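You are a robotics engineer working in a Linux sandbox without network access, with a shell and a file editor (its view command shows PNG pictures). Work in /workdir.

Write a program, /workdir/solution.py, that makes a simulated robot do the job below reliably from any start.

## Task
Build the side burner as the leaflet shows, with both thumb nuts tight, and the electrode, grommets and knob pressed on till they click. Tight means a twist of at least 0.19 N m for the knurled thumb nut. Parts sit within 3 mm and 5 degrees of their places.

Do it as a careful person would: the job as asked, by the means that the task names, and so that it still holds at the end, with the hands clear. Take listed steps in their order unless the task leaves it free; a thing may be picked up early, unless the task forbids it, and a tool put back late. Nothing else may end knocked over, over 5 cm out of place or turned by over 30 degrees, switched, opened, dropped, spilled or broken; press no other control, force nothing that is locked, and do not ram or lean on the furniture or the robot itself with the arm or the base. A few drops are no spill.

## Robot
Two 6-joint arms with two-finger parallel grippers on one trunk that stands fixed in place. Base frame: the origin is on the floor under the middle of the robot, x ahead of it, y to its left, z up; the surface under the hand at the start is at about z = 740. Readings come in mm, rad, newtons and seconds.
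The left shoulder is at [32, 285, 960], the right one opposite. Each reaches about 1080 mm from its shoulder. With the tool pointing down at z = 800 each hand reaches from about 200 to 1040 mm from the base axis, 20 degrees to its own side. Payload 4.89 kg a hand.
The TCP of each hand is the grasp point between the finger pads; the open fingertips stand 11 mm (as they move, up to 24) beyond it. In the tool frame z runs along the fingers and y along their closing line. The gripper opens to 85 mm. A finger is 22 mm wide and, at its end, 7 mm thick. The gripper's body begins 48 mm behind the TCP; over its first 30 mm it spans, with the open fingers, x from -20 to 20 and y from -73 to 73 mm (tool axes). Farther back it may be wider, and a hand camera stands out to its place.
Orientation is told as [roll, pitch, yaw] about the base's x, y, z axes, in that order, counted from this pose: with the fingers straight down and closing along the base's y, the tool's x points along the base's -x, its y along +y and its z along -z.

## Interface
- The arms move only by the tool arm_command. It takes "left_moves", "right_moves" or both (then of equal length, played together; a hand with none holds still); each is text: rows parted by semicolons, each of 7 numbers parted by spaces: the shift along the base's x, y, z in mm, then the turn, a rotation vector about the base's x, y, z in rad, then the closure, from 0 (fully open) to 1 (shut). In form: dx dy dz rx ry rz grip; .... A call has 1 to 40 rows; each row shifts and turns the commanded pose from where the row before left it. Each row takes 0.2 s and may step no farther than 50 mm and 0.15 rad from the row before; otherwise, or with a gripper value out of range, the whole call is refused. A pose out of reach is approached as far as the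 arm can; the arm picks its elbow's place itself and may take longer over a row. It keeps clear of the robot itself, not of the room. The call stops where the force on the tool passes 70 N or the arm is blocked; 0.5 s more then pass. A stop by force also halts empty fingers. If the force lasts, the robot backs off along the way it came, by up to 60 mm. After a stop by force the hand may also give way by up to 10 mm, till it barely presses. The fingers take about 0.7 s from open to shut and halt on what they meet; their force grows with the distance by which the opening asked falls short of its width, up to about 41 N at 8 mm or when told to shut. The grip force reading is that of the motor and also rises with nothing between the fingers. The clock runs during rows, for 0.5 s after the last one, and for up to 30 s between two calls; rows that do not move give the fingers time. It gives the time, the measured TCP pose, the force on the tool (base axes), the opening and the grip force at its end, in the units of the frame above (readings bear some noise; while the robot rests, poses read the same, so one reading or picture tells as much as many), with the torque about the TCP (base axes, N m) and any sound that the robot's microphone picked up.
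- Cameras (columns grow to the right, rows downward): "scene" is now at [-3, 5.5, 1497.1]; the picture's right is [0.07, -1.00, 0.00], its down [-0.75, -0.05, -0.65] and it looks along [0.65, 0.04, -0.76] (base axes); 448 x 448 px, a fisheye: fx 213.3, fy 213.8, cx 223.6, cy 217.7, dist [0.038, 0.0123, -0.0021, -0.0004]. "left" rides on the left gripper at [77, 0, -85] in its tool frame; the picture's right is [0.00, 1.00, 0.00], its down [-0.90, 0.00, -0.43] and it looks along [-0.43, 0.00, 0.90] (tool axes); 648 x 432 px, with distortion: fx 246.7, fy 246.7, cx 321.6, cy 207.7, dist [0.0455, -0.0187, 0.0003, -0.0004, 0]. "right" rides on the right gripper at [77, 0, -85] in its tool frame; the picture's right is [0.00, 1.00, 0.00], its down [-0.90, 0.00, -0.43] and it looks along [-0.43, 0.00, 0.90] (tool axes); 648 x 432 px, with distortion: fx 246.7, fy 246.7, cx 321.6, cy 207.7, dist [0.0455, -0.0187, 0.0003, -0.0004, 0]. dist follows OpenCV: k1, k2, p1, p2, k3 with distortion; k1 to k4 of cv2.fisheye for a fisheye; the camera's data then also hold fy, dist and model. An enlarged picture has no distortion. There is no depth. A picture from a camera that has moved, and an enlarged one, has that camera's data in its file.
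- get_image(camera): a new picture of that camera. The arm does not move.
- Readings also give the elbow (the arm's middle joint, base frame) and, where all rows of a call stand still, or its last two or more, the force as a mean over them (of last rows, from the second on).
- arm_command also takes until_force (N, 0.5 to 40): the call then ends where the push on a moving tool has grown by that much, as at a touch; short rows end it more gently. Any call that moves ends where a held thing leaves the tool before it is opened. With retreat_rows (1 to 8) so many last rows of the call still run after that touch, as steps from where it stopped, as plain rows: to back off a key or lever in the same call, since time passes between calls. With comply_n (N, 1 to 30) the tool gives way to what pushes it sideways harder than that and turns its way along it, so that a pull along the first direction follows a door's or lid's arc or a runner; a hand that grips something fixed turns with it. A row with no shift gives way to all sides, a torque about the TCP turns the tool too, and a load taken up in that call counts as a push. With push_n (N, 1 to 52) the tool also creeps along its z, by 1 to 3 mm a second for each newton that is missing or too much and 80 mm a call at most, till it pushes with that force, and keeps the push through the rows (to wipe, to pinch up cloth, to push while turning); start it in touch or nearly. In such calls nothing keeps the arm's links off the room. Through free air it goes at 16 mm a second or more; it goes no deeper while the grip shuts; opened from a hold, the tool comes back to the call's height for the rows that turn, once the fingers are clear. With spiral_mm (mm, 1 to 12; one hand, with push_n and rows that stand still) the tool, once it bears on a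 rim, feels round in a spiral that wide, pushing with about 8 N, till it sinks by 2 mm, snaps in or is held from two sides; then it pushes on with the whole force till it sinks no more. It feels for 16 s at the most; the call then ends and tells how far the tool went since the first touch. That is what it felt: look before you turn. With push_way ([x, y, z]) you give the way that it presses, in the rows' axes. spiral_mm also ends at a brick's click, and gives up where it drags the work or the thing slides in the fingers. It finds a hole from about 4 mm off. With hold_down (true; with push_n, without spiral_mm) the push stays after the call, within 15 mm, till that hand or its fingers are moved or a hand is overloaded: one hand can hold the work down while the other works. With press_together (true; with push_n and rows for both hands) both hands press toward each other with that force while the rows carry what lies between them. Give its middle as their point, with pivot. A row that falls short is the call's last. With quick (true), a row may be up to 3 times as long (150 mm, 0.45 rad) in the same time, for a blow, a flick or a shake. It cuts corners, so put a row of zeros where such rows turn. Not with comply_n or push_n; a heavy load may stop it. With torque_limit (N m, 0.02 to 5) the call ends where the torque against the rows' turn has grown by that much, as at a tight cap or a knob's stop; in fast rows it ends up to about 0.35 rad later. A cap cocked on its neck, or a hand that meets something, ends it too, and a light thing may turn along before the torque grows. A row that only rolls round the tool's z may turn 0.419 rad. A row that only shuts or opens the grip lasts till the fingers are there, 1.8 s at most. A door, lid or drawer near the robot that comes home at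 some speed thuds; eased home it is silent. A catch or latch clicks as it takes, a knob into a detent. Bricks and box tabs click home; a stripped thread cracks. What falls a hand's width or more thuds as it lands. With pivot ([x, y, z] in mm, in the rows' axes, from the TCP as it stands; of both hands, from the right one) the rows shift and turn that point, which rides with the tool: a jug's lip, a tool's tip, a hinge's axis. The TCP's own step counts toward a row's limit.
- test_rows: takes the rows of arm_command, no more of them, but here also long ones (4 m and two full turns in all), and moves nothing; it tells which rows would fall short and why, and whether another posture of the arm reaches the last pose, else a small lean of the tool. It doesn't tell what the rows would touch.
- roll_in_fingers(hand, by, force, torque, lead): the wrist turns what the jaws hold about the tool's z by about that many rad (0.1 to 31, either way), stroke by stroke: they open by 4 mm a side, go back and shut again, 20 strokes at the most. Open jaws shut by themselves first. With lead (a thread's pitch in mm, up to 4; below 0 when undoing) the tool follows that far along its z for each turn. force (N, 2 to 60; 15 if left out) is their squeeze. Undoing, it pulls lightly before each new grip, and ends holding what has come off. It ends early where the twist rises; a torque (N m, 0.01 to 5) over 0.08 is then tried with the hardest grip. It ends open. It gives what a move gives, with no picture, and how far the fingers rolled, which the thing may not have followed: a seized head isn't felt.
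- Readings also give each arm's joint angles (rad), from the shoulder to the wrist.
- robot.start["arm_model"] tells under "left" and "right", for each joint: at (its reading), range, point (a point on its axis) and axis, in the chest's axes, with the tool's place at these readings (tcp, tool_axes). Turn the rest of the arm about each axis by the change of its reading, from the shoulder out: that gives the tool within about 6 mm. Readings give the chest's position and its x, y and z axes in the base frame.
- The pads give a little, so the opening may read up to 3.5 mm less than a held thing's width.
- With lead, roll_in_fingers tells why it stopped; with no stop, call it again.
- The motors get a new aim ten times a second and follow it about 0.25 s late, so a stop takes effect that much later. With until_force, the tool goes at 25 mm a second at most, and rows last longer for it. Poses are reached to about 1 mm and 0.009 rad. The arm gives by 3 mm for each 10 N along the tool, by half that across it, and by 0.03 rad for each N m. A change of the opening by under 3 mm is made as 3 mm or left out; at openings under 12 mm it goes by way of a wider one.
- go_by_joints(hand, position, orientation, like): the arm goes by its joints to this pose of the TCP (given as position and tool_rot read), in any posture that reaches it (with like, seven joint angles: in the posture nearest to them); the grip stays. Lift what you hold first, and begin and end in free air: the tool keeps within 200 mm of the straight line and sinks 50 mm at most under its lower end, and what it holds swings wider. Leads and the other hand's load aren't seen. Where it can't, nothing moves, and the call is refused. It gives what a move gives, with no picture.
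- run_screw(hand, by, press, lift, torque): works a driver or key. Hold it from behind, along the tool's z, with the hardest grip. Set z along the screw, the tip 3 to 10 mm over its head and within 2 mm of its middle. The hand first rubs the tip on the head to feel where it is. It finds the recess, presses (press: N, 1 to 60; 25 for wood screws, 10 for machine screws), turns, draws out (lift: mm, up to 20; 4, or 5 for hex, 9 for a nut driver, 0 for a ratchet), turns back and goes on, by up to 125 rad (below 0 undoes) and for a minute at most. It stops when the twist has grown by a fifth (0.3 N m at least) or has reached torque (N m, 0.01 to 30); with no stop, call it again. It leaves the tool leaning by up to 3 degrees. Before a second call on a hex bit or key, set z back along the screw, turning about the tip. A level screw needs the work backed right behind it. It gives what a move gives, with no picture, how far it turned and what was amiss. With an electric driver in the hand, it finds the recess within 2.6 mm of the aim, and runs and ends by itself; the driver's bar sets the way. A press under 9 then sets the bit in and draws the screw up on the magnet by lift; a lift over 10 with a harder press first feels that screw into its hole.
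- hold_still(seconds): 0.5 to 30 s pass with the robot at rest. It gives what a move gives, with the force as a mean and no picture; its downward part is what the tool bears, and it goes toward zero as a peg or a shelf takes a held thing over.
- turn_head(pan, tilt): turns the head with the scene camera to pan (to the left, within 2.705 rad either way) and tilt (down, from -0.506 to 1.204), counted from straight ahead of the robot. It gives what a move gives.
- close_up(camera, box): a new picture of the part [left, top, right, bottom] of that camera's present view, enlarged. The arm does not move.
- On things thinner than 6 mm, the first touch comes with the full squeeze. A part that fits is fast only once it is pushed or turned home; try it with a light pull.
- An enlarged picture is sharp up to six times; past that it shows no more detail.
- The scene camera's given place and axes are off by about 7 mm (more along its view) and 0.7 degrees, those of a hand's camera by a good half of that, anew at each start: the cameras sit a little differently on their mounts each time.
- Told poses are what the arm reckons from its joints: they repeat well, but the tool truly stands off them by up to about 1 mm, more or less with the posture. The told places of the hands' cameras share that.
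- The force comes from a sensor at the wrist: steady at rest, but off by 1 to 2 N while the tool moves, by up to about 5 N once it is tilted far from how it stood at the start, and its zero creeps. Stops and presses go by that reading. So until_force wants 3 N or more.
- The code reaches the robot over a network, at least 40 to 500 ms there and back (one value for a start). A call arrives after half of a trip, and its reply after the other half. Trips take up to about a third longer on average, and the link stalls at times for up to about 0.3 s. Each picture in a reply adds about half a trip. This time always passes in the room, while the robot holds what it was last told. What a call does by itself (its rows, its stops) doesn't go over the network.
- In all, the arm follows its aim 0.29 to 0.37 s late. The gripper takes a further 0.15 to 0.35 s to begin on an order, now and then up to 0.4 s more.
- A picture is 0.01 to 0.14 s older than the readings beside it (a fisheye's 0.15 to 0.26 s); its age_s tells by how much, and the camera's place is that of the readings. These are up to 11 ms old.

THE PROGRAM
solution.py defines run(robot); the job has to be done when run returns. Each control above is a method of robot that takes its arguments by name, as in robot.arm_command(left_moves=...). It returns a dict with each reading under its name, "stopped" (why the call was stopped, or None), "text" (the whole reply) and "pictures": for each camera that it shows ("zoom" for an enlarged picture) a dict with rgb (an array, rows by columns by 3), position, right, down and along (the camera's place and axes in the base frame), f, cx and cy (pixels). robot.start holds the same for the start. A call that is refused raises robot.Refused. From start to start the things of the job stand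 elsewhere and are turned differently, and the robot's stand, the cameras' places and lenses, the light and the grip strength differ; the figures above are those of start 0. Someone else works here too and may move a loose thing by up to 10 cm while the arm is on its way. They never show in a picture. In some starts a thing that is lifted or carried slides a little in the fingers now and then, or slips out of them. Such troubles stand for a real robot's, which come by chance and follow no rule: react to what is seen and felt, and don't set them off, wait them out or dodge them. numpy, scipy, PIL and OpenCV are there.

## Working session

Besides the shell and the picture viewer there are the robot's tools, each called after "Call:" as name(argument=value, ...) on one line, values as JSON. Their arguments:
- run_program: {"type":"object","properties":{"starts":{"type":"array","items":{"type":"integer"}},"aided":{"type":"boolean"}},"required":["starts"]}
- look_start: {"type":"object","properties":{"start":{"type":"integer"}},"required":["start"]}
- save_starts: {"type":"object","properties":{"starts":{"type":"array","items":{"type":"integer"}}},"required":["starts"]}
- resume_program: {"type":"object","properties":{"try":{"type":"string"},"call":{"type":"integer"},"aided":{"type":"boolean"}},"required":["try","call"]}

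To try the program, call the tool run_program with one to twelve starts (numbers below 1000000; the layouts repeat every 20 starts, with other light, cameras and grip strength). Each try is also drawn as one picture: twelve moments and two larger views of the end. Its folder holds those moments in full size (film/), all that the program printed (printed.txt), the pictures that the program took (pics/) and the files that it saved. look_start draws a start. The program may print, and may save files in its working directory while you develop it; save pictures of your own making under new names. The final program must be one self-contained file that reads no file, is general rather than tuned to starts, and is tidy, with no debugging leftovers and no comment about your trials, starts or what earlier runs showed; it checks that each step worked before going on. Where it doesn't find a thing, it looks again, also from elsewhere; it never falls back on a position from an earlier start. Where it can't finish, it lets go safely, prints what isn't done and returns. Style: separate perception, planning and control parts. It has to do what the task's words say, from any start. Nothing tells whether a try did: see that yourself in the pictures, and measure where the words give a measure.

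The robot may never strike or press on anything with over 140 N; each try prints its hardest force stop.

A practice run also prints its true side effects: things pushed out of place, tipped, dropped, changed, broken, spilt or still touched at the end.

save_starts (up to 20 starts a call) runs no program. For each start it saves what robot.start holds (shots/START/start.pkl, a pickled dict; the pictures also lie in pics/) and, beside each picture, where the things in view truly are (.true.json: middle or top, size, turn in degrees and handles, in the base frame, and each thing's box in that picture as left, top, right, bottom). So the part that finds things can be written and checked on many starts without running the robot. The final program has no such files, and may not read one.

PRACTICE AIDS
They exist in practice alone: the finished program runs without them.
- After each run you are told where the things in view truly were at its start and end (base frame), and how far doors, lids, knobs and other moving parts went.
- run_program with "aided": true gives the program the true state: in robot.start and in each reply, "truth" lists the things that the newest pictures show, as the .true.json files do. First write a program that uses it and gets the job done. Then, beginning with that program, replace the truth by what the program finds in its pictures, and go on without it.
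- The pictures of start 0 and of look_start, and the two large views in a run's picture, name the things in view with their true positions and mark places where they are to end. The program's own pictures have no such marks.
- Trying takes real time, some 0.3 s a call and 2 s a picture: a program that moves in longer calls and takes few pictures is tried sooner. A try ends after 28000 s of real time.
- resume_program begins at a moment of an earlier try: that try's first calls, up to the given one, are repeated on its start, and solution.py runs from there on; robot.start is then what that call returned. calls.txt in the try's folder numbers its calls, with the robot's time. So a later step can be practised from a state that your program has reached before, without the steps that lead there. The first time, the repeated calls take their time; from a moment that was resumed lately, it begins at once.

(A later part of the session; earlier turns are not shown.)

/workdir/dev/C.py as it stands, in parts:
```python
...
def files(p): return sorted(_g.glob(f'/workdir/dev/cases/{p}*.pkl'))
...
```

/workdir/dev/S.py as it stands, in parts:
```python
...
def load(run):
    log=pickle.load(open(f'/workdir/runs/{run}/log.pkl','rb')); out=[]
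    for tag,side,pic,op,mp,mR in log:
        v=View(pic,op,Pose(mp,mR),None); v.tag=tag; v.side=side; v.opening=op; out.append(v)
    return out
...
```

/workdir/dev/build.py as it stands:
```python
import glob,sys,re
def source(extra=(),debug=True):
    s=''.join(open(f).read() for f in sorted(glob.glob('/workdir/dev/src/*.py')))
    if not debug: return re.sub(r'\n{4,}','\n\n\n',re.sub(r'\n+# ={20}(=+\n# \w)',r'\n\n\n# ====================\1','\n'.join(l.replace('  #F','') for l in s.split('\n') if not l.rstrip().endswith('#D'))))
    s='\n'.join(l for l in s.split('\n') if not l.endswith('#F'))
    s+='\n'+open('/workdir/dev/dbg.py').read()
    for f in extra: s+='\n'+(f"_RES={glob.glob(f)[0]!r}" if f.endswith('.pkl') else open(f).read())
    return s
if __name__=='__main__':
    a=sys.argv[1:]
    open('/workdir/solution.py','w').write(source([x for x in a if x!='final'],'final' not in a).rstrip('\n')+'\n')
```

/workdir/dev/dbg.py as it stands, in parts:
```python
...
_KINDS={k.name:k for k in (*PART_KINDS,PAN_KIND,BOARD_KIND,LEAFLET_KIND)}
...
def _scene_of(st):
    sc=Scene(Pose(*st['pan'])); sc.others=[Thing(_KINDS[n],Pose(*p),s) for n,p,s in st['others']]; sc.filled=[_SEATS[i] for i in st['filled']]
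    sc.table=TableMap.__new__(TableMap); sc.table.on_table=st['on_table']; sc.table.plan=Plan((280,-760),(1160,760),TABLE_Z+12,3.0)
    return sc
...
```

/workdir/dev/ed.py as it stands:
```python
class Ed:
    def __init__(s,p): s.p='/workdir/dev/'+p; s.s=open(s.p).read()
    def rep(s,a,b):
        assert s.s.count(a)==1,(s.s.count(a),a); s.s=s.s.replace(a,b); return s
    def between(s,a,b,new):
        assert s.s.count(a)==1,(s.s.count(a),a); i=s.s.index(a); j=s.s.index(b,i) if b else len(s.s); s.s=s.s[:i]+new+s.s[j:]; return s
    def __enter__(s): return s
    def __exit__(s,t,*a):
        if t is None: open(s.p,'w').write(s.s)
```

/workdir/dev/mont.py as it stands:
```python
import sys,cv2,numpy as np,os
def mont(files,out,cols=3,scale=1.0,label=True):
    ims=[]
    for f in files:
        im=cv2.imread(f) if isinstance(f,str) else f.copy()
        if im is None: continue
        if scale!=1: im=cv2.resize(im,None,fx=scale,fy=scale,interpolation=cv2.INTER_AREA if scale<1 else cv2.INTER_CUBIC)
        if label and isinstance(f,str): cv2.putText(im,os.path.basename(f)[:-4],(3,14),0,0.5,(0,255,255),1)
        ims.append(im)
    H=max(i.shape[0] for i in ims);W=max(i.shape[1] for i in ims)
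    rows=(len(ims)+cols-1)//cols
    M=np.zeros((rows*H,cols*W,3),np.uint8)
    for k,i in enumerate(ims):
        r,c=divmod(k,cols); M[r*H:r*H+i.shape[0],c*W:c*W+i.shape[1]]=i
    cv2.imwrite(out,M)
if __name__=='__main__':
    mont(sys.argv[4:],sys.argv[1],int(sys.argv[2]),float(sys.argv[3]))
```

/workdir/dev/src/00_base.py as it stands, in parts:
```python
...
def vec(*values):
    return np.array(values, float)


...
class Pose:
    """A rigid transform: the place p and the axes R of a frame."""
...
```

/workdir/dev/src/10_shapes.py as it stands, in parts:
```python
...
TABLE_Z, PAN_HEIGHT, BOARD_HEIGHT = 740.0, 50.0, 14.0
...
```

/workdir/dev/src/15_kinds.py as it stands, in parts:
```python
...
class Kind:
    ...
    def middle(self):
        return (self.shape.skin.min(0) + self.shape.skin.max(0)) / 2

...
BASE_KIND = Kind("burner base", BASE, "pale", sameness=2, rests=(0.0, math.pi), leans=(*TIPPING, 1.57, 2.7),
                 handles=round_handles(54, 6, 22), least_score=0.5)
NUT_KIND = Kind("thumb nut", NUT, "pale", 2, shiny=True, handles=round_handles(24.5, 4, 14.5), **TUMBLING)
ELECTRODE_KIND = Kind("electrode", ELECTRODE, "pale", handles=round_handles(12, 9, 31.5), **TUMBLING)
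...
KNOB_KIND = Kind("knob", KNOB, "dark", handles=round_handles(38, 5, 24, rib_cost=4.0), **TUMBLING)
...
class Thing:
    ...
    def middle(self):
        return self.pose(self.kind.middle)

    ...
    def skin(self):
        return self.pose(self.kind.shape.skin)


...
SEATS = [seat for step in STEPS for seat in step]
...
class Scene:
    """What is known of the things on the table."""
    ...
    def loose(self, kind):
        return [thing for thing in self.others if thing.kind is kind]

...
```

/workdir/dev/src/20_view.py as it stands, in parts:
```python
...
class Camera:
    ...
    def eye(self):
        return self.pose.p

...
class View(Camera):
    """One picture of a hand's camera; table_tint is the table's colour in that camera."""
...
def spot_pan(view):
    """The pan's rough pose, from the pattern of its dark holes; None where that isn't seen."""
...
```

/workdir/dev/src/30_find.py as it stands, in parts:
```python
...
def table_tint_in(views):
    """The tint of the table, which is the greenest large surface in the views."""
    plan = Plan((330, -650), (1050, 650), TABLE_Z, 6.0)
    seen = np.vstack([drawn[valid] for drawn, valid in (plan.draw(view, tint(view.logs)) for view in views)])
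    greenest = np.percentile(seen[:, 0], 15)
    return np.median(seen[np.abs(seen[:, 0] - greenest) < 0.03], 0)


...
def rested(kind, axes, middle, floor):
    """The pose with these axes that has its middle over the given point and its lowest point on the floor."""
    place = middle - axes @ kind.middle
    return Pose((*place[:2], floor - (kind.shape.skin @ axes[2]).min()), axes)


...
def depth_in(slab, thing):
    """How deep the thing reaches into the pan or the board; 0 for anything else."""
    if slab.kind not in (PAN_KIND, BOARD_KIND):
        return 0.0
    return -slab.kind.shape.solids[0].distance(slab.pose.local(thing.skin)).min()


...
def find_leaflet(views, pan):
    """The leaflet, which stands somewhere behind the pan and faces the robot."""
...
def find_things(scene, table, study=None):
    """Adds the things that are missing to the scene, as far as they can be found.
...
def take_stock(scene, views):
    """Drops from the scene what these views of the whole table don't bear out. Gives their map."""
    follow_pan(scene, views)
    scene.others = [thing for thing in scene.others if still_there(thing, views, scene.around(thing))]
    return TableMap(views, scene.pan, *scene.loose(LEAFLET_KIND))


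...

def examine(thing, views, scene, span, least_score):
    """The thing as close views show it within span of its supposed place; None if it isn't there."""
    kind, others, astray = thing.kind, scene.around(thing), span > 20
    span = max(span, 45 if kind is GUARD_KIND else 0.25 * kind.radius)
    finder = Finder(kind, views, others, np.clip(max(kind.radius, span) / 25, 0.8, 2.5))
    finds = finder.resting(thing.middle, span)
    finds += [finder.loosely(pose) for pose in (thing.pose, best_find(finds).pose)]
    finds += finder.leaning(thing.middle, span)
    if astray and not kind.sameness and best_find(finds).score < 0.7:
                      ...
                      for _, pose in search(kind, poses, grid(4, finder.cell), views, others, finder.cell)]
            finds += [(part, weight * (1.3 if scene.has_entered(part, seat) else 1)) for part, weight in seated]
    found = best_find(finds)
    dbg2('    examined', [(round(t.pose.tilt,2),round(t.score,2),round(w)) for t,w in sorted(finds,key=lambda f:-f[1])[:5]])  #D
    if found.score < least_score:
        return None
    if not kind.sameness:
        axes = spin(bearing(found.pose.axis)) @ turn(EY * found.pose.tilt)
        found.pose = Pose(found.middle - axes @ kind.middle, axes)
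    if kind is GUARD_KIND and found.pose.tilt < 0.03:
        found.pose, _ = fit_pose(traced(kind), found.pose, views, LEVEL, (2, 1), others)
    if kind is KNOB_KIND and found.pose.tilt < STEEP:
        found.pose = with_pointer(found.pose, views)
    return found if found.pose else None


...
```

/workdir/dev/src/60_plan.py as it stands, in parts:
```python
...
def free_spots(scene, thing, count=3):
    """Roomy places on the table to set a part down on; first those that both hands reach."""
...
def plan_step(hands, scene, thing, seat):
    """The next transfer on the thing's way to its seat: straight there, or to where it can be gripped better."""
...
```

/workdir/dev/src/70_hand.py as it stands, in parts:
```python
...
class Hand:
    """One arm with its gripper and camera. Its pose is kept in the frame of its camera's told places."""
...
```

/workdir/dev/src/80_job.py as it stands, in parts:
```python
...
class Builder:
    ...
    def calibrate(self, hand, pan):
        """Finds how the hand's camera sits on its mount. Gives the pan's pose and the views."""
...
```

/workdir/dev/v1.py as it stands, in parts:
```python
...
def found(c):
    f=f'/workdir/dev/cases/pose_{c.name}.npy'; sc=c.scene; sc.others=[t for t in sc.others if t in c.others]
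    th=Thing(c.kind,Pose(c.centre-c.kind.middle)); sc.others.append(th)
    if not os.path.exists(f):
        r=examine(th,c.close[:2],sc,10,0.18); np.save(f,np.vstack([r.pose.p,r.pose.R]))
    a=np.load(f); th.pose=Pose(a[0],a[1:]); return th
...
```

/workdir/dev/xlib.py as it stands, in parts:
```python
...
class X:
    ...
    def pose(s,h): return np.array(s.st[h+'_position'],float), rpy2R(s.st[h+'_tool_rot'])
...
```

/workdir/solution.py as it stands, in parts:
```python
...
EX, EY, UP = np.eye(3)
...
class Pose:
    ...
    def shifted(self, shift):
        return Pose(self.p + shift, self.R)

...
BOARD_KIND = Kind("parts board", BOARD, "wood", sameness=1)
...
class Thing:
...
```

```bash
cd /workdir/dev; cat ../runs/036_start2177/pics/252_zoom.json; echo; cat ../runs/036_start2177/pics/069_right.json; echo; cat src/50_arm.py
```

```text
{"position": [321.4, -452.8, 939.5], "right": [0.1261, 0.9921, 0.0008], "down": [0.8963, -0.1143, 0.4284], "along": [0.4251, -0.0532, -0.9036], "f": 1483.9, "cx": 291.4, "cy": 396.0, "age_s": 0.032}
{"position": [400.1, -450.1, 1009.4], "right": [0.0029, 1.0, 0.0033], "down": [0.9012, -0.0041, 0.4333], "along": [0.4333, 0.0017, -0.9012], "f": 246.7, "cx": 321.6, "cy": 207.7, "fy": 246.7, "dist": [0.0455, -0.0187, 0.0003, -0.0004, 0], "model": "radial", "age_s": 0.04}

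# ======================================================================================
# Planning
# ======================================================================================

LEAST_CLEARANCE = 1.5
LINK_RADIUS = 70.0
LIFT = 30.0         # how far a part is lifted before it is carried off
HOVER = 22.0        # how far above its first touch a part is held for a last look
TIPPED = 1.26       # a flat part that is let go on its rim at this tilt sinks onto its underside
SHOVE = 20.0        # how far the pan is shoved off a part that lies against it
CROSSING = 290.0    # how far a hand may go over to the other one's side


class Arm:
    """One arm's kinematics, in the posture family that it starts in."""

    def __init__(self, model, chest):
        moving = [k for k, axis in enumerate(model["axis"]) if norm(axis) > 0.5]
        self.rest = np.array(model["at"])[moving]
        self.limits = np.array(model["range"])[moving]
        self.points = chest(np.array(model["point"])[moving])
        self.axes = unit(np.array(model["axis"])[moving] @ chest.R.T)
        self.tool = chest @ Pose(model["tcp"], np.array(model["tool_axes"]).T)
        self.hub = self.points[0]
        self.side = math.copysign(1, self.hub[1])

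    def forward(self, joints):
        """The tool's pose, and each joint's point and axis."""
        moved, points, axes = Pose(), [], []
        for point, axis, angle in zip(self.points, self.axes, joints - self.rest):
            points.append(moved(point))
            axes.append(moved.R @ axis)
            R = turn(axis * angle)
            moved = moved @ Pose(point - R @ point, R)
        return moved @ self.tool, np.array(points), np.array(axes)

    def joints_for(self, pose, margin=0.06):
        """The joint angles that reach the pose with some room left at every joint, or None."""
        if pose.p[1] * self.side < -CROSSING or norm(pose(UP * -242) - self.hub) > 980:
            return None
        joints = self.rest.copy()
        slew = wrap(bearing(pose.p - self.hub) - bearing(self.tool.p - self.hub))
        joints[0] += slew * self.axes[0, 2]
        joints[5] += (yaw_and_lean(pose.R)[0] - yaw_and_lean(self.tool.R)[0] - slew) * self.axes[5, 2]
        for _ in range(25):
            tool, points, axes = self.forward(joints)
            error = np.r_[(pose.p - tool.p) / 300, turn_of(pose.R @ tool.R.T)]
            if norm(error) < 5e-4:
                joints[5] = wrap(joints[5])
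                free = np.minimum(joints - self.limits[:, 0], self.limits[:, 1] - joints)
                cramped = not 0.4 < joints[4] < 2.5 or (joints[1] > 0.9 and points[3, 0] < 340 and points[3, 2] < 870)
                return joints if free.min() > margin and (margin < 0 or free[2] > 0.2 and not cramped) else None
            slopes = np.c_[np.cross(axes, tool.p - points) / 300, axes].T
            step = np.linalg.solve(slopes.T @ slopes + 1e-3 * np.eye(6), slopes.T @ error)
            joints += step * min(1, 0.5 / np.abs(step).max())
        return None

    def within_reach(self, pose):
        """The pose, drawn toward the shoulder as far as the arm needs; None if that doesn't help."""
        inward = unit((self.hub - pose.p) * (1, 1, 0))
        nearer = (pose.shifted(inward * distance) for distance in range(0, 200, 10))
        return next((near for near in nearer if self.joints_for(near) is not None), None)

    def unwound_yaw(self, pose):
        """The tool's yaw, counted on so that a steady change between two poses stays in the wrist's range."""
        yaw = yaw_and_lean(pose.R)[0]
        joints = self.joints_for(pose, -0.2)
        if joints is None:
            return yaw
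        rough = yaw_and_lean(self.tool.R)[0] + ((joints - self.rest) * self.axes[:, 2])[[0, 5]].sum()
        return rough + wrap(yaw - rough)

    def path(self, start, end, step=45.0, turn_step=0.13):
        """Poses along the straight line from start to end, easing in and out."""
        yaws = vec(self.unwound_yaw(start), self.unwound_yaw(end))
        if norm(turn_of(end.R @ start.R.T)) < 0.3 and abs(yaws[1] - yaws[0]) > 4 and norm(end.p - start.p) < 20:
            yaws[1] = yaws[0] + wrap(yaws[1] - yaws[0])
        leans = [yaw_and_lean(pose.R)[1] for pose in (start, end)]
        length = max(norm(end.p - start.p) / step, (abs(yaws[1] - yaws[0]) + norm(leans[1] - leans[0])) / turn_step)
        count = max(1, math.ceil(length))
        speeds = np.r_[0.5, np.ones(count - 1), 0.5] if count > 1 else np.ones(1)
        return [Pose(start.p + part * (end.p - start.p),
                     tool_axes(yaws[0] + part * (yaws[1] - yaws[0]), leans[0] + part * (leans[1] - leans[0])))
                for part in np.cumsum(speeds) / speeds.sum()]
```

```bash
cd /workdir/dev; cat > w1.py <<'EOF'
from S import *
import S,os,sys
cv2.setNumThreads(1)
D='/workdir/runs/036_start2177/pics/'
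start=pickle.load(open('/workdir/shots/2177/start.pkl','rb'))
class R: pass
rb=R(); rb.start=start
hands=[Hand(rb,s) for s in('left','right')]
def pic(n):
    f=_g.glob(D+f'{n:03d}_*.json')[0]; p=json.load(open(f)); p['rgb']=cv2.imread(f[:-4]+'png')[...,::-1].copy(); return p
from S import _g
def view(h,n): return View(pic(n),85.3,h.mount,h.table_tint)
if __name__=='__main__':
    pan=next(filter(None,(spot_pan(h.first_view) for h in hands))); close=[];wide=[]
    for h,(a,b) in zip(hands,(([4,6,9,11,14,17,19],[22,24,27,29,32,34]),([38,41,44,46,49,52,54],[57,59,62,64,67,69]))):
        vs=[view(h,n) for n in a]; h.mount,pan,fits=calibrate(vs,pan); ws=[view(h,n) for n in b]; h.table_tint=table_tint_in(ws)
        for v in vs+ws: v.table_tint=h.table_tint
        close+=vs; wide+=ws
    print(pan.p,pan.yaw)
    sc=Scene(pan); sc.others.append(find_leaflet(wide,pan)); sc.table=take_stock(sc,close+wide); find_things(sc,sc.table)
    for t in sc.others: print(t.kind.name,t.middle.round(),round(t.pose.tilt,2),round(math.degrees(t.pose.yaw)),round(t.score,2))
    P=lambda p:(p.p,p.R)
    st=dict(pan=P(sc.pan.pose),others=[(t.kind.name,P(t.pose),t.score) for t in sc.others],filled=[],on_table=sc.table.on_table,h=[(P(h.mount),h.table_tint) for h in hands])
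    pickle.dump(st,open('/tmp/st2177.pkl','wb'))
EOF
time python w1.py
```

```text
[ 672.239 -106.011  789.838] -1.5972002396656217
leaflet [ 904. -141.  872.] 0.0 0 0.82
parts board [ 569. -409.  753.] 0.0 86 0.88
pan support [712. 142. 768.] 0.0 1 0.79
wind guard [ 711. -309.  768.] 0.0 -89 1.05
wind guard [ 775. -483.  768.] 0.0 49 0.31
burner base [413.  92. 751.] 0.0 150 0.93
flame ring [433. 332. 749.] 0.0 0 0.95
burner cap [739. 307. 748.] 0.0 0 1.01
knob [ 555. -450.  767.] 0.0 0 0.55
electrode [ 387. -461.  746.] 1.57 5 0.36
thumb nut [ 499. -425.  748.] 0.0 0 0.72
thumb nut [ 619. -271.  752.] 1.57 -10 0.68
grommet [ 462. -260.  750.] 0.0 0 1.01
grommet [ 462. -335.  750.] 0.0 0 0.82
grommet [ 410. -348.  750.] 0.0 0 0.79
grommet [ 484. -178.  750.] 0.0 0 0.69
real	1m17.498s
user	1m24.454s
sys	0m2.766s
```

```bash
cd /workdir/dev; cat > w2.py <<'EOF'
from w1 import *
import S
st=pickle.load(open('/tmp/st2177.pkl','rb')); sc=S._scene_of(st)
for h,(m,t) in zip(hands,st['h']): h.mount=Pose(*m); h.table_tint=t
r=hands[1]
sc.others=[t for t in sc.others if t.kind is not BASE_KIND]; sc.filled=SEATS[:2]
nut=[t for t in sc.loose(NUT_KIND) if t.pose.tilt<1][0]; sc.others=[t for t in sc.others if t.kind is not NUT_KIND or t is nut]
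for a,b in((164,166),(184,186),(229,231)):
    f=examine(nut,[view(r,a),view(r,b)],sc,10,0.42); nut.pose=f.pose; print('nut',f.middle,f.pose.tilt,f.score, 'low',f.skin[:,2].min())
    w=plan_step(hands,sc,nut,SEATS[2]); print(w and (w.hand.side,w.cost))
sc.others.remove(nut); sc.filled=SEATS[:3]
k=sc.loose(KNOB_KIND)[0]; k.pose=rested(KNOB_KIND,np.eye(3),vec(499,139,0),TABLE_Z)
el=sc.loose(ELECTRODE_KIND)[0]
for a,b in((252,254),(292,294),(332,334)):
    f=examine(el,[view(r,a),view(r,b)],sc,10,0.42); el.pose=f.pose; print('el',f.middle,f.pose.tilt,f.score,'low',f.skin[:,2].min())
    t0=time.time(); w=plan_step(hands,sc,el,SEATS[3]); print(w and (w.hand.side,w.cost),time.time()-t0)
print(free_spots(sc,el))
pickle.dump((el.pose.p,el.pose.R),open('/tmp/el.pkl','wb'))
EOF
time python w2.py
```

```text
nut [ 500.804 -424.944  744.914] 0.06816713137777305 1.0184475232517438 low 736.8868437218666
None
nut [ 500.732 -425.013  745.043] 0.06290112535514568 1.0172523570359968 low 737.0551027617734
None
nut [ 500.359 -425.824  747.5  ] 0.0 0.9408128672433289 low 740.0
('right', np.float64(9.388270829169498))
el [ 387.243 -462.102  743.369] 1.5812987255740034 1.295139161263942 low 737.2489293549627
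None 41.79484748840332
el [ 386.893 -462.141  743.944] 1.5779253720814188 1.2678884477267927 low 737.8625534972604
None 39.492504835128784
el [ 387.049 -462.223  743.829] 1.5762574052087863 1.255921710189589 low 737.7664273142663
None 40.3645396232605
[array([400.,   0., 740.]), array([ 380., -140.,  740.]), array([380., 160., 740.])]
real	2m40.377s
user	2m34.642s
sys	0m4.267s
```

```bash
cd /workdir/dev; cp ../solution.py /workdir/dev/final_v1.py; cat > e1.py <<'EOF'
from ed import Ed
with Ed('src/30_find.py') as e:
    e.rep('''def examine(thing, views, scene, span, least_score):''','''def surfaced(thing, others):
    """The thing's pose, raised out of the table or the board's top; views tell heights less well than places."""
    in_board = [depth_in(other, thing) for other in others if other.kind is BOARD_KIND]
    sunk = max(0.0, TABLE_Z - thing.skin[:, 2].min(), *(depth for depth in in_board if depth < 5))
    return thing.pose.shifted(UP * sunk)


def examine(thing, views, scene, span, least_score):''')
    e.rep('''        found.pose = Pose(found.middle - axes @ kind.middle, axes)
''','''        found.pose = Pose(found.middle - axes @ kind.middle, axes)
    found.pose = surfaced(found, others)
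''')
EOF
python e1.py; grep -n "def distance" -A6 src/10_shapes.py | head -20; sed -i 's/((252,254),(292,294),(332,334))/((252,254),(292,294))/; s/((164,166),(184,186),(229,231))/((164,166),)/' w2.py; 
cat > w3.py <<'EOF'
from C import *
import S
# how much the raising changes saved poses of studied parts
import collections
out=collections.defaultdict(list)
for f in files('studied')[::3]:
    d=pickle.load(open(f,'rb'))
    if 'pose' not in d: continue
    k=S._KINDS[d['kind']]; sc=S._scene_of(d['state']); t=Thing(k,Pose(*d['pose']))
    up=surfaced(t,[o for o in sc.others if o.kind is BOARD_KIND and k is not BOARD_KIND]).p[2]-t.pose.p[2]
    out[k.name].append((round(up,1),round(t.middle[2]-d['truth']['centre'][2],1),f[-14:-4]))
for k,v in out.items(): print(k,len(v),sum(a[0]>0.3 for a in v),sorted(v)[-4:])
EOF
(timeout 100 python w3.py > /tmp/w3.txt 2>&1 &); time python w2.py; cat /tmp/w3.txt
```

```text
37:    def distance(self, points):
38-        local = self.frame.local(points)
39-        out = np.maximum(self.low - local, local - self.high)
40-        return np.linalg.norm(np.maximum(out, 0), axis=-1) + np.minimum(out.max(-1), 0)
41-
42-    def skin(self, pitch):
43-        axes = [np.linspace(a, b, int(math.ceil((b - a) / pitch)) + 1) for a, b in zip(self.low, self.high)]
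nut [ 500.804 -424.944  748.027] 0.06816713137777305 1.0184475232517438 low 740.0
('right', np.float64(12.175731059747603))
el [ 387.243 -462.102  746.12 ] 1.5812987255740034 1.295139161263942 low 740.0
('right', np.float64(11.381910654978997)) 0.30339837074279785
el [ 386.893 -462.141  746.082] 1.5779253720814188 1.2678884477267927 low 740.0
('right', np.float64(11.363238461374527)) 0.22379422187805176
[array([400.,   0., 740.]), array([ 380., -140.,  740.]), array([380., 160., 740.])]
electrode 48 0 [(np.float64(0.0), np.float64(1.9), '30-818_513'), (np.float64(0.1), np.float64(-0.1), '27-703_577'), (np.float64(0.1), np.float64(-0.1), '27-703_651'), (np.float64(0.1), np.float64(-0.1), '27-716_277')]
grommet 121 3 [(np.float64(0.2), np.float64(-0.2), '27-701_408'), (np.float64(0.4), np.float64(0.2), '27-707_718'), (np.float64(0.5), np.float64(0.1), '30-818_321'), (np.float64(1.6), np.float64(-1.6), '30-805_282')]
burner cap 26 0 [(np.float64(0.0), np.float64(0.5), '30-811_499'), (np.float64(0.0), np.float64(0.5), '30-811_563'), (np.float64(0.0), np.float64(0.5), '30-811_586'), (np.float64(0.0), np.float64(21.2), '27-707_508')]
wind guard 52 5 [(np.float64(2.1), np.float64(-0.8), '4-411_1076'), (np.float64(2.3), np.float64(-1.6), '24-405_740'), (np.float64(2.7), np.float64(-2.0), '4-411_1147'), (np.float64(3.6), np.float64(0.1), '4-411_1197')]
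thumb nut 105 0 [(np.float64(0.0), np.float64(1.9), '24-411_133'), (np.float64(0.0), np.float64(7.5), '30-806_127'), (np.float64(0.0), np.float64(64.4), '24-409_275'), (np.float64(0.0), np.float64(109.5), '030-813_85')]
burner base 14 0 [(np.float64(0.0), np.float64(0.0), '030-808_59'), (np.float64(0.0), np.float64(0.0), '030-813_59'), (np.float64(0.0), np.float64(0.0), '24-409_105'), (np.float64(0.0), np.float64(0.0), '27-701_115')]
pan support 19 2 [(np.float64(0.0), np.float64(0.5), '30-809_512'), (np.float64(0.0), np.float64(0.5), '30-811_608'), (np.float64(1.3), np.float64(-1.4), '27-701_534'), (np.float64(4.6), np.float64(1.6), '24-411_697')]
knob 27 0 [(np.float64(0.0), np.float64(0.9), '4-411_1374'), (np.float64(0.0), np.float64(0.9), '4-411_1386'), (np.float64(0.0), np.float64(0.9), '4-411_1432'), (np.float64(0.0), np.float64(0.9), '4-411_1478')]
flame ring 34 0 [(np.float64(0.0), np.float64(30.8), '27-719_882'), (np.float64(0.0), np.float64(30.8), '27-719_973'), (np.float64(0.0), np.float64(30.8), '7-719_1014'), (np.float64(0.0), np.float64(30.8), '7-719_1126')]
real	0m11.909s
user	0m10.876s
sys	0m1.019s
```

```bash
cd /workdir/dev; cat > e1.py <<'EOF'
from ed import Ed
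with Ed('src/30_find.py') as e:
    e.rep('''    found.pose = surfaced(found, others)
''','''        found.pose = surfaced(found, others)
''')
    e.rep('''raised out of the table or the board's top; views tell heights less well than places.''','''raised out of the table or the board's top if it seems sunk into them.''')
EOF
python e1.py; python w2.py; python build.py final; cd ..; diff dev/final_v1.py solution.py; awk 'length>120{print FNR": "length}' solution.py; python -c "import ast;ast.parse(open('solution.py').read())"; md5sum solution.py
```

```text
nut [ 500.804 -424.944  748.027] 0.06816713137777305 1.0184475232517438 low 740.0
('right', np.float64(12.175731059747603))
el [ 387.243 -462.102  746.12 ] 1.5812987255740034 1.295139161263942 low 740.0
('right', np.float64(11.381910654978997)) 0.2991042137145996
el [ 386.893 -462.141  746.082] 1.5779253720814188 1.2678884477267927 low 740.0
('right', np.float64(11.363238461374527)) 0.23511600494384766
[array([400.,   0., 740.]), array([ 380., -140.,  740.]), array([380., 160., 740.])]
1256a1257,1263
> def surfaced(thing, others):
>     """The thing's pose, raised out of the table or the board's top if it seems sunk into them."""
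>     in_board = [depth_in(other, thing) for other in others if other.kind is BOARD_KIND]
>     sunk = max(0.0, TABLE_Z - thing.skin[:, 2].min(), *(depth for depth in in_board if depth < 5))
>     return thing.pose.shifted(UP * sunk)
> 
> 
1279a1287
>         found.pose = surfaced(found, others)
eb01051bb35db924166119aa426bfa04  solution.py
```

Call:
run_program(starts=[2177,3017,3001,3006,3007,3012,3016,3019])

```text
start 2177: the program ran to its end; ended at 1590 s after 518 calls; force stops 0; side effects: none; picture: runs/038_start2177/film.png
truly, at the start (base frame, mm): side burner pan middle [653.0, -96.0, 773.0], turned -92.0 degrees; burner base middle [415.0, 91.0, 751.0], turned 150.0 degrees; brass flame ring middle [435.0, 331.0, 749.0], turned 131.0 degrees; burner cap middle [740.0, 306.0, 747.0], turned 143.0 degrees; pan support middle [714.0, 141.0, 767.0], turned -90.0 degrees; wind guard middle [710.0, -309.0, 767.0], turned 1.0 degrees; wind guard middle [776.0, -487.0, 767.0], turned 138.0 degrees; red grommet middle [410.0, -350.0, 749.0], turned -152.0 degrees; red grommet middle [464.0, -261.0, 749.0], turned -92.0 degrees; red grommet middle [486.0, -178.0, 749.0], turned -24.0 degrees; red grommet middle [462.0, -336.0, 749.0], turned 37.0 degrees; small black knob middle [555.0, -451.0, 767.0], turned -76.0 degrees; knurled thumb nut middle [620.0, -273.0, 752.0], turned -7.0 degrees; knurled thumb nut middle [500.0, -425.0, 747.0], turned 59.0 degrees; small parts board middle [569.0, -410.0, 753.0], turned -94.0 degrees; leaflet middle [905.0, -142.0, 873.0], turned -91.0 degrees
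truly, at the end (base frame, mm): side burner pan middle [653.0, -97.0, 773.0], turned -92.0 degrees; burner base middle [672.0, -107.0, 801.0], turned 89.0 degrees; brass flame ring middle [673.0, -107.0, 815.0], turned 99.0 degrees; burner cap middle [672.0, -106.0, 825.0], turned 112.0 degrees; pan support middle [673.0, -106.0, 822.0], turned -92.0 degrees; wind guard middle [719.0, -170.0, 817.0], turned 179.0 degrees; wind guard middle [722.0, -45.0, 817.0], turned -91.0 degrees; red grommet middle [741.0, -179.0, 793.0], turned -144.0 degrees; red grommet middle [605.0, -35.0, 793.0], turned -54.0 degrees; red grommet middle [745.0, -39.0, 793.0], turned 143.0 degrees; red grommet middle [601.0, -175.0, 793.0], turned 51.0 degrees; white electrode middle [629.0, -106.0, 801.0], turned -158.0 degrees; small black knob middle [554.0, -178.0, 806.0], turned -91.0 degrees; knurled thumb nut middle [674.0, -45.0, 801.0], turned 90.0 degrees; knurled thumb nut middle [671.0, -169.0, 801.0], turned 64.0 degrees; small parts board middle [569.0, -410.0, 753.0], turned -94.0 degrees
Trying anew, as the fingers didn't get the grommet.
Trying anew, as the fingers didn't get the grommet.
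Trying anew, as the fingers didn't get the grommet.
Trying anew, as the fingers didn't get the grommet.
The burner is built.

start 3017: the program ran to its end; ended at 1467 s after 456 calls; force stops 0; side effects: none; picture: runs/038_start3017/film.png
truly, at the start (base frame, mm): side burner pan middle [653.0, -96.0, 773.0], turned -92.0 degrees; burner base middle [415.0, 91.0, 751.0], turned 150.0 degrees; brass flame ring middle [435.0, 331.0, 749.0], turned 131.0 degrees; burner cap middle [740.0, 306.0, 747.0], turned 143.0 degrees; pan support middle [714.0, 141.0, 767.0], turned -90.0 degrees; wind guard middle [710.0, -309.0, 767.0], turned 1.0 degrees; wind guard middle [776.0, -487.0, 767.0], turned 138.0 degrees; red grommet middle [410.0, -350.0, 749.0], turned -152.0 degrees; red grommet middle [464.0, -261.0, 749.0], turned -92.0 degrees; red grommet middle [486.0, -178.0, 749.0], turned -24.0 degrees; red grommet middle [462.0, -336.0, 749.0], turned 37.0 degrees; white electrode middle [387.0, -462.0, 746.0], turned 96.0 degrees; small black knob middle [555.0, -451.0, 767.0], turned -76.0 degrees; knurled thumb nut middle [620.0, -273.0, 752.0], turned -7.0 degrees; knurled thumb nut middle [500.0, -425.0, 747.0], turned 59.0 degrees; small parts board middle [569.0, -410.0, 753.0], turned -94.0 degrees
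truly, at the end (base frame, mm): side burner pan middle [653.0, -96.0, 773.0], turned -92.0 degrees; burner base middle [673.0, -106.0, 801.0], turned 89.0 degrees; brass flame ring middle [673.0, -106.0, 815.0], turned 100.0 degrees; burner cap middle [673.0, -106.0, 825.0], turned 112.0 degrees; pan support middle [674.0, -106.0, 822.0], turned -92.0 degrees; wind guard middle [719.0, -170.0, 817.0], turned 179.0 degrees; wind guard middle [722.0, -44.0, 817.0], turned -92.0 degrees; red grommet middle [745.0, -38.0, 793.0], turned -160.0 degrees; red grommet middle [605.0, -34.0, 793.0], turned -84.0 degrees; red grommet middle [601.0, -174.0, 793.0], turned -8.0 degrees; white electrode middle [629.0, -105.0, 801.0], turned -163.0 degrees; small black knob middle [554.0, -178.0, 806.0], turned -91.0 degrees; knurled thumb nut middle [675.0, -44.0, 801.0], turned 60.0 degrees; knurled thumb nut middle [671.0, -168.0, 801.0], turned 59.0 degrees; small parts board middle [569.0, -410.0, 753.0], turned -94.0 degrees; red tape gun middle [523.0, 740.0, 769.0], turned 10.0 degrees
Trying anew, as the wind guard doesn't go in.
The burner is built.

start 3001: the program ran to its end; ended at 1130 s after 354 calls; force stops 0; side effects: none; picture: runs/038_start3001/film.png
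truly, at the start (base frame, mm): side burner pan middle [650.0, -52.0, 773.0], turned -96.0 degrees; burner base middle [413.0, 105.0, 751.0], turned -111.0 degrees; brass flame ring middle [421.0, 361.0, 749.0], turned 129.0 degrees; burner cap middle [641.0, 345.0, 747.0], turned -100.0 degrees; pan support middle [646.0, 209.0, 767.0], turned -99.0 degrees; wind guard middle [702.0, -305.0, 767.0], turned -90.0 degrees; wind guard middle [700.0, -435.0, 767.0], turned -90.0 degrees; red grommet middle [365.0, -376.0, 749.0], turned -168.0 degrees; red grommet middle [602.0, -535.0, 749.0], turned -30.0 degrees; red grommet middle [464.0, -74.0, 749.0], turned -173.0 degrees; red grommet middle [455.0, -480.0, 749.0], turned 161.0 degrees; white electrode middle [626.0, -250.0, 746.0], turned -59.0 degrees; small black knob middle [453.0, -267.0, 753.0], turned -5.0 degrees; knurled thumb nut middle [787.0, -395.0, 747.0], turned 131.0 degrees; knurled thumb nut middle [454.0, -192.0, 747.0], turned -72.0 degrees; small parts board middle [559.0, -361.0, 753.0], turned -90.0 degrees
truly, at the end (base frame, mm): side burner pan middle [650.0, -52.0, 773.0], turned -96.0 degrees; burner base middle [668.0, -63.0, 801.0], turned -96.0 degrees; brass flame ring middle [669.0, -64.0, 815.0], turned 108.0 degrees; burner cap middle [669.0, -64.0, 825.0], turned -136.0 degrees; pan support middle [669.0, -64.0, 821.0], turned -96.0 degrees; wind guard middle [709.0, -131.0, 817.0], turned 174.0 degrees; wind guard middle [723.0, -6.0, 817.0], turned -96.0 degrees; red grommet middle [606.0, 13.0, 793.0], turned -154.0 degrees; red grommet middle [731.0, -141.0, 793.0], turned 1.0 degrees; red grommet middle [592.0, -126.0, 793.0], turned -177.0 degrees; red grommet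 middle [746.0, -2.0, 793.0], turned 161.0 degrees; white electrode middle [625.0, -59.0, 801.0], turned -167.0 degrees; small black knob middle [544.0, -126.0, 806.0], turned -95.0 degrees; knurled thumb nut middle [675.0, -2.0, 801.0], turned 143.0 degrees; knurled thumb nut middle [662.0, -126.0, 801.0], turned -91.0 degrees; small parts board middle [555.0, -367.0, 753.0], turned -89.0 degrees
The burner is built.

start 3006: the program ran to its end; ended at 1343 s after 419 calls; force stops 0; side effects: none; picture: runs/038_start3006/film.png
truly, at the start (base frame, mm): side burner pan middle [645.0, -51.0, 773.0], turned 86.0 degrees; burner base middle [410.0, 161.0, 751.0], turned 7.0 degrees; brass flame ring middle [571.0, 337.0, 749.0], turned 100.0 degrees; burner cap middle [636.0, 450.0, 747.0], turned -85.0 degrees; pan support middle [681.0, 209.0, 767.0], turned -90.0 degrees; wind guard middle [731.0, -286.0, 767.0], turned -10.0 degrees; wind guard middle [717.0, -418.0, 767.0], turned -85.0 degrees; red grommet middle [635.0, -417.0, 749.0], turned 164.0 degrees; red grommet middle [691.0, -535.0, 749.0], turned -113.0 degrees; red grommet middle [832.0, -463.0, 749.0], turned -130.0 degrees; red grommet middle [469.0, -118.0, 749.0], turned -51.0 degrees; small black knob middle [436.0, -353.0, 753.0], turned -140.0 degrees; knurled thumb nut middle [443.0, -410.0, 747.0], turned -3.0 degrees; knurled thumb nut middle [444.0, -186.0, 747.0], turned -167.0 degrees; small parts board middle [559.0, -361.0, 753.0], turned -90.0 degrees
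truly, at the end (base frame, mm): side burner pan middle [645.0, -52.0, 773.0], turned 86.0 degrees; burner base middle [626.0, -41.0, 801.0], turned 86.0 degrees; brass flame ring middle [627.0, -41.0, 815.0], turned 81.0 degrees; burner cap middle [627.0, -41.0, 825.0], turned -119.0 degrees; pan support middle [627.0, -41.0, 822.0], turned -94.0 degrees; wind guard middle [575.0, -100.0, 817.0], turned 86.0 degrees; wind guard middle [583.0, 26.0, 817.0], turned -4.0 degrees; red grommet middle [691.0, -115.0, 793.0], turned -176.0 degrees; red grommet middle [561.0, 34.0, 793.0], turned -67.0 degrees; red grommet middle [701.0, 24.0, 793.0], turned -89.0 degrees; red grommet middle [551.0, -106.0, 793.0], turned -72.0 degrees; white electrode middle [670.0, -44.0, 801.0], turned 150.0 degrees; small black knob middle [748.0, 26.0, 806.0], turned 87.0 degrees; knurled thumb nut middle [630.0, 21.0, 801.0], turned 3.0 degrees; knurled thumb nut middle [622.0, -103.0, 801.0], turned 174.0 degrees; small parts board middle [559.0, -361.0, 753.0], turned -90.0 degrees
Trying anew, as the fingers didn't get the electrode.
Trying anew, as the electrode isn't where it was seen.
The burner is built.

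start 3007: the program ran to its end; ended at 1150 s after 334 calls; force stops 0; side effects: none; picture: runs/038_start3007/film.png
truly, at the start (base frame, mm): side burner pan middle [636.0, 61.0, 773.0], turned -93.0 degrees; burner base middle [388.0, 283.0, 751.0], turned -20.0 degrees; brass flame ring middle [550.0, 334.0, 749.0], turned -12.0 degrees; burner cap middle [567.0, 458.0, 747.0], turned 172.0 degrees; pan support middle [687.0, 312.0, 767.0], turned 10.0 degrees; wind guard middle [701.0, -174.0, 767.0], turned -88.0 degrees; wind guard middle [700.0, -355.0, 767.0], turned -90.0 degrees; red grommet middle [369.0, -215.0, 749.0], turned 105.0 degrees; red grommet middle [412.0, -262.0, 749.0], turned 12.0 degrees; red grommet middle [405.0, -408.0, 749.0], turned -70.0 degrees; red grommet middle [369.0, -286.0, 749.0], turned -57.0 degrees; white electrode middle [559.0, -444.0, 746.0], turned 158.0 degrees; small black knob middle [794.0, -343.0, 753.0], turned 111.0 degrees; knurled thumb nut middle [786.0, -229.0, 747.0], turned 77.0 degrees; knurled thumb nut middle [479.0, -168.0, 747.0], turned -119.0 degrees; small parts board middle [559.0, -261.0, 753.0], turned -90.0 degrees
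truly, at the end (base frame, mm): side burner pan middle [636.0, 62.0, 773.0], turned -93.0 degrees; burner base middle [656.0, 52.0, 801.0], turned -92.0 degrees; brass flame ring middle [655.0, 51.0, 815.0], turned -29.0 degrees; burner cap middle [655.0, 51.0, 825.0], turned 136.0 degrees; pan support middle [655.0, 51.0, 821.0], turned -3.0 degrees; wind guard middle [700.0, -14.0, 817.0], turned 177.0 degrees; wind guard middle [706.0, 112.0, 817.0], turned -93.0 degrees; red grommet middle [582.0, -16.0, 793.0], turned 110.0 degrees; red grommet middle [722.0, -22.0, 793.0], turned 4.0 degrees; red grommet middle [728.0, 118.0, 793.0], turned -70.0 degrees; red grommet middle [589.0, 124.0, 793.0], turned -41.0 degrees; white electrode middle [611.0, 53.0, 801.0], turned -156.0 degrees; small black knob middle [535.0, -18.0, 806.0], turned -92.0 degrees; knurled thumb nut middle [658.0, 113.0, 801.0], turned 93.0 degrees; knurled thumb nut middle [652.0, -11.0, 801.0], turned -117.0 degrees; gas valve middle [566.0, -764.0, 793.0], turned -94.0 degrees
The burner is built.

start 3012: the program ran to its end; ended at 1350 s after 461 calls; force stops 0; side effects: none; picture: runs/038_start3012/film.png
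truly, at the start (base frame, mm): side burner pan middle [727.0, 42.0, 773.0], turned -91.0 degrees; burner base middle [569.0, 339.0, 751.0], turned 174.0 degrees; brass flame ring middle [629.0, 477.0, 749.0], turned -120.0 degrees; burner cap middle [790.0, 467.0, 747.0], turned 34.0 degrees; pan support middle [751.0, 308.0, 767.0], turned -102.0 degrees; wind guard middle [814.0, -176.0, 767.0], turned -80.0 degrees; wind guard middle [1009.0, -329.0, 767.0], turned 0.0 degrees; red grommet middle [520.0, 52.0, 749.0], turned -95.0 degrees; red grommet middle [780.0, -274.0, 749.0], turned -168.0 degrees; red grommet middle [565.0, 126.0, 749.0], turned 98.0 degrees; red grommet middle [500.0, -316.0, 749.0], turned -175.0 degrees; white electrode middle [545.0, -53.0, 746.0], turned -155.0 degrees; small black knob middle [778.0, -415.0, 753.0], turned -71.0 degrees; knurled thumb nut middle [653.0, -407.0, 747.0], turned -135.0 degrees; knurled thumb nut middle [561.0, -227.0, 747.0], turned 35.0 degrees; small parts board middle [659.0, -261.0, 753.0], turned -90.0 degrees
truly, at the end (base frame, mm): side burner pan middle [727.0, 42.0, 773.0], turned -91.0 degrees; burner base middle [747.0, 33.0, 801.0], turned 89.0 degrees; brass flame ring middle [747.0, 33.0, 815.0], turned -152.0 degrees; burner cap middle [747.0, 32.0, 825.0], turned 3.0 degrees; pan support middle [747.0, 32.0, 822.0], turned 179.0 degrees; wind guard middle [793.0, -32.0, 817.0], turned 178.0 degrees; wind guard middle [795.0, 94.0, 817.0], turned -92.0 degrees; red grommet middle [675.0, -36.0, 793.0], turned -84.0 degrees; white electrode middle [703.0, 33.0, 801.0], turned 138.0 degrees; small black knob middle [628.0, -40.0, 806.0], turned -91.0 degrees; knurled thumb nut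 middle [745.0, -29.0, 801.0], turned 6.0 degrees; gas valve middle [666.0, -764.0, 793.0], turned -94.0 degrees
Trying anew, as the fingers didn't get the thumb nut.
Trying anew, as the thumb nut isn't where it was seen.
Trying anew, as the right hand was stopped (stopped in row 5 (right hand): the held thing left the tool; the commanded pose is now the measured one).
The burner is built.

start 3016: the program ran to its end; ended at 1204 s after 360 calls; force stops 0; side effects: none; picture: runs/038_start3016/film.png
truly, at the start (base frame, mm): side burner pan middle [653.0, 100.0, 773.0], turned 174.0 degrees; burner base middle [554.0, 355.0, 751.0], turned -111.0 degrees; brass flame ring middle [412.0, 332.0, 749.0], turned -150.0 degrees; burner cap middle [647.0, 558.0, 747.0], turned 93.0 degrees; pan support middle [755.0, 388.0, 767.0], turned -97.0 degrees; wind guard middle [892.0, -200.0, 767.0], turned 85.0 degrees; wind guard middle [829.0, -342.0, 767.0], turned 5.0 degrees; red grommet middle [788.0, -84.0, 749.0], turned 65.0 degrees; red grommet middle [716.0, -390.0, 749.0], turned -41.0 degrees; red grommet middle [454.0, -200.0, 749.0], turned -46.0 degrees; red grommet middle [495.0, -249.0, 749.0], turned -97.0 degrees; white electrode middle [459.0, 4.0, 746.0], turned 11.0 degrees; small black knob middle [562.0, -394.0, 753.0], turned -150.0 degrees; knurled thumb nut middle [520.0, -159.0, 747.0], turned -81.0 degrees; knurled thumb nut middle [687.0, -252.0, 747.0], turned -92.0 degrees; small parts board middle [609.0, -211.0, 753.0], turned -90.0 degrees
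truly, at the end (base frame, mm): side burner pan middle [653.0, 100.0, 773.0], turned 174.0 degrees; burner base middle [642.0, 81.0, 801.0], turned 174.0 degrees; brass flame ring middle [642.0, 81.0, 815.0], turned 174.0 degrees; burner cap middle [641.0, 81.0, 825.0], turned 43.0 degrees; pan support middle [642.0, 81.0, 822.0], turned 174.0 degrees; wind guard middle [699.0, 27.0, 817.0], turned 174.0 degrees; wind guard middle [575.0, 40.0, 817.0], turned 84.0 degrees; red grommet middle [704.0, 5.0, 793.0], turned 73.0 degrees; red grommet middle [718.0, 144.0, 793.0], turned 1.0 degrees; red grommet middle [565.0, 19.0, 793.0], turned 16.0 degrees; red grommet middle [579.0, 158.0, 793.0], turned -58.0 degrees; white electrode middle [646.0, 125.0, 801.0], turned 88.0 degrees; small black knob middle [578.0, 205.0, 806.0], turned 175.0 degrees; knurled thumb nut middle [580.0, 87.0, 801.0], turned -103.0 degrees; knurled thumb nut middle [703.0, 75.0, 801.0], turned -88.0 degrees; gas valve middle [616.0, -714.0, 793.0], turned -94.0 degrees
Trying anew, as the fingers didn't get the burner base.
The burner is built.

start 3019: the program ran to its end; ended at 1444 s after 468 calls; force stops 0; side effects: none; picture: runs/038_start3019/film.png
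truly, at the start (base frame, mm): side burner pan middle [785.0, 47.0, 773.0], turned -87.0 degrees; burner base middle [577.0, 179.0, 751.0], turned -104.0 degrees; brass flame ring middle [699.0, 503.0, 749.0], turned -98.0 degrees; burner cap middle [883.0, 488.0, 747.0], turned -6.0 degrees; pan support middle [819.0, 299.0, 767.0], turned 85.0 degrees; wind guard middle [909.0, -197.0, 767.0], turned -175.0 degrees; wind guard middle [853.0, -459.0, 767.0], turned -92.0 degrees; red grommet middle [594.0, -192.0, 749.0], turned 115.0 degrees; red grommet middle [546.0, -132.0, 749.0], turned -52.0 degrees; red grommet middle [782.0, -212.0, 749.0], turned 83.0 degrees; red grommet middle [849.0, -295.0, 749.0], turned 10.0 degrees; white electrode middle [801.0, -361.0, 746.0], turned 58.0 degrees; small black knob middle [680.0, -408.0, 753.0], turned 80.0 degrees; knurled thumb nut middle [601.0, -13.0, 747.0], turned -79.0 degrees; knurled thumb nut middle [599.0, -77.0, 747.0], turned -94.0 degrees; small parts board middle [709.0, -261.0, 753.0], turned -90.0 degrees
truly, at the end (base frame, mm): side burner pan middle [785.0, 47.0, 773.0], turned -87.0 degrees; burner base middle [806.0, 39.0, 801.0], turned -87.0 degrees; brass flame ring middle [807.0, 39.0, 815.0], turned -125.0 degrees; burner cap middle [806.0, 39.0, 825.0], turned -33.0 degrees; pan support middle [806.0, 39.0, 822.0], turned 93.0 degrees; wind guard middle [857.0, -20.0, 817.0], turned -177.0 degrees; wind guard middle [849.0, 105.0, 817.0], turned -87.0 degrees; red grommet middle [740.0, -35.0, 793.0], turned 116.0 degrees; red grommet middle [872.0, 113.0, 793.0], turned -42.0 degrees; red grommet middle [732.0, 105.0, 793.0], turned 65.0 degrees; red grommet middle [880.0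, -27.0, 793.0], turned 12.0 degrees; white electrode middle [762.0, 36.0, 801.0], turned -158.0 degrees; small black knob middle [693.0, -43.0, 806.0], turned -86.0 degrees; knurled thumb nut middle [809.0, -23.0, 801.0], turned -90.0 degrees; knurled thumb nut middle [802.0, 101.0, 801.0], turned -120.0 degrees; gas valve middle [716.0, -764.0, 793.0], turned -94.0 degrees
Trying anew, as the fingers didn't get the grommet.
Trying anew, as the grommet isn't where it was seen.
The burner is built.
```

```bash
cd /workdir; md5sum solution.py; wc -l solution.py; ls runs 2>/dev/null | tail -5; ls
```

```text
eb01051bb35db924166119aa426bfa04  solution.py
2325 solution.py
038_start3007
038_start3012
038_start3016
038_start3017
038_start3019
dev
pics
runs
shots
solution.py
start0
```

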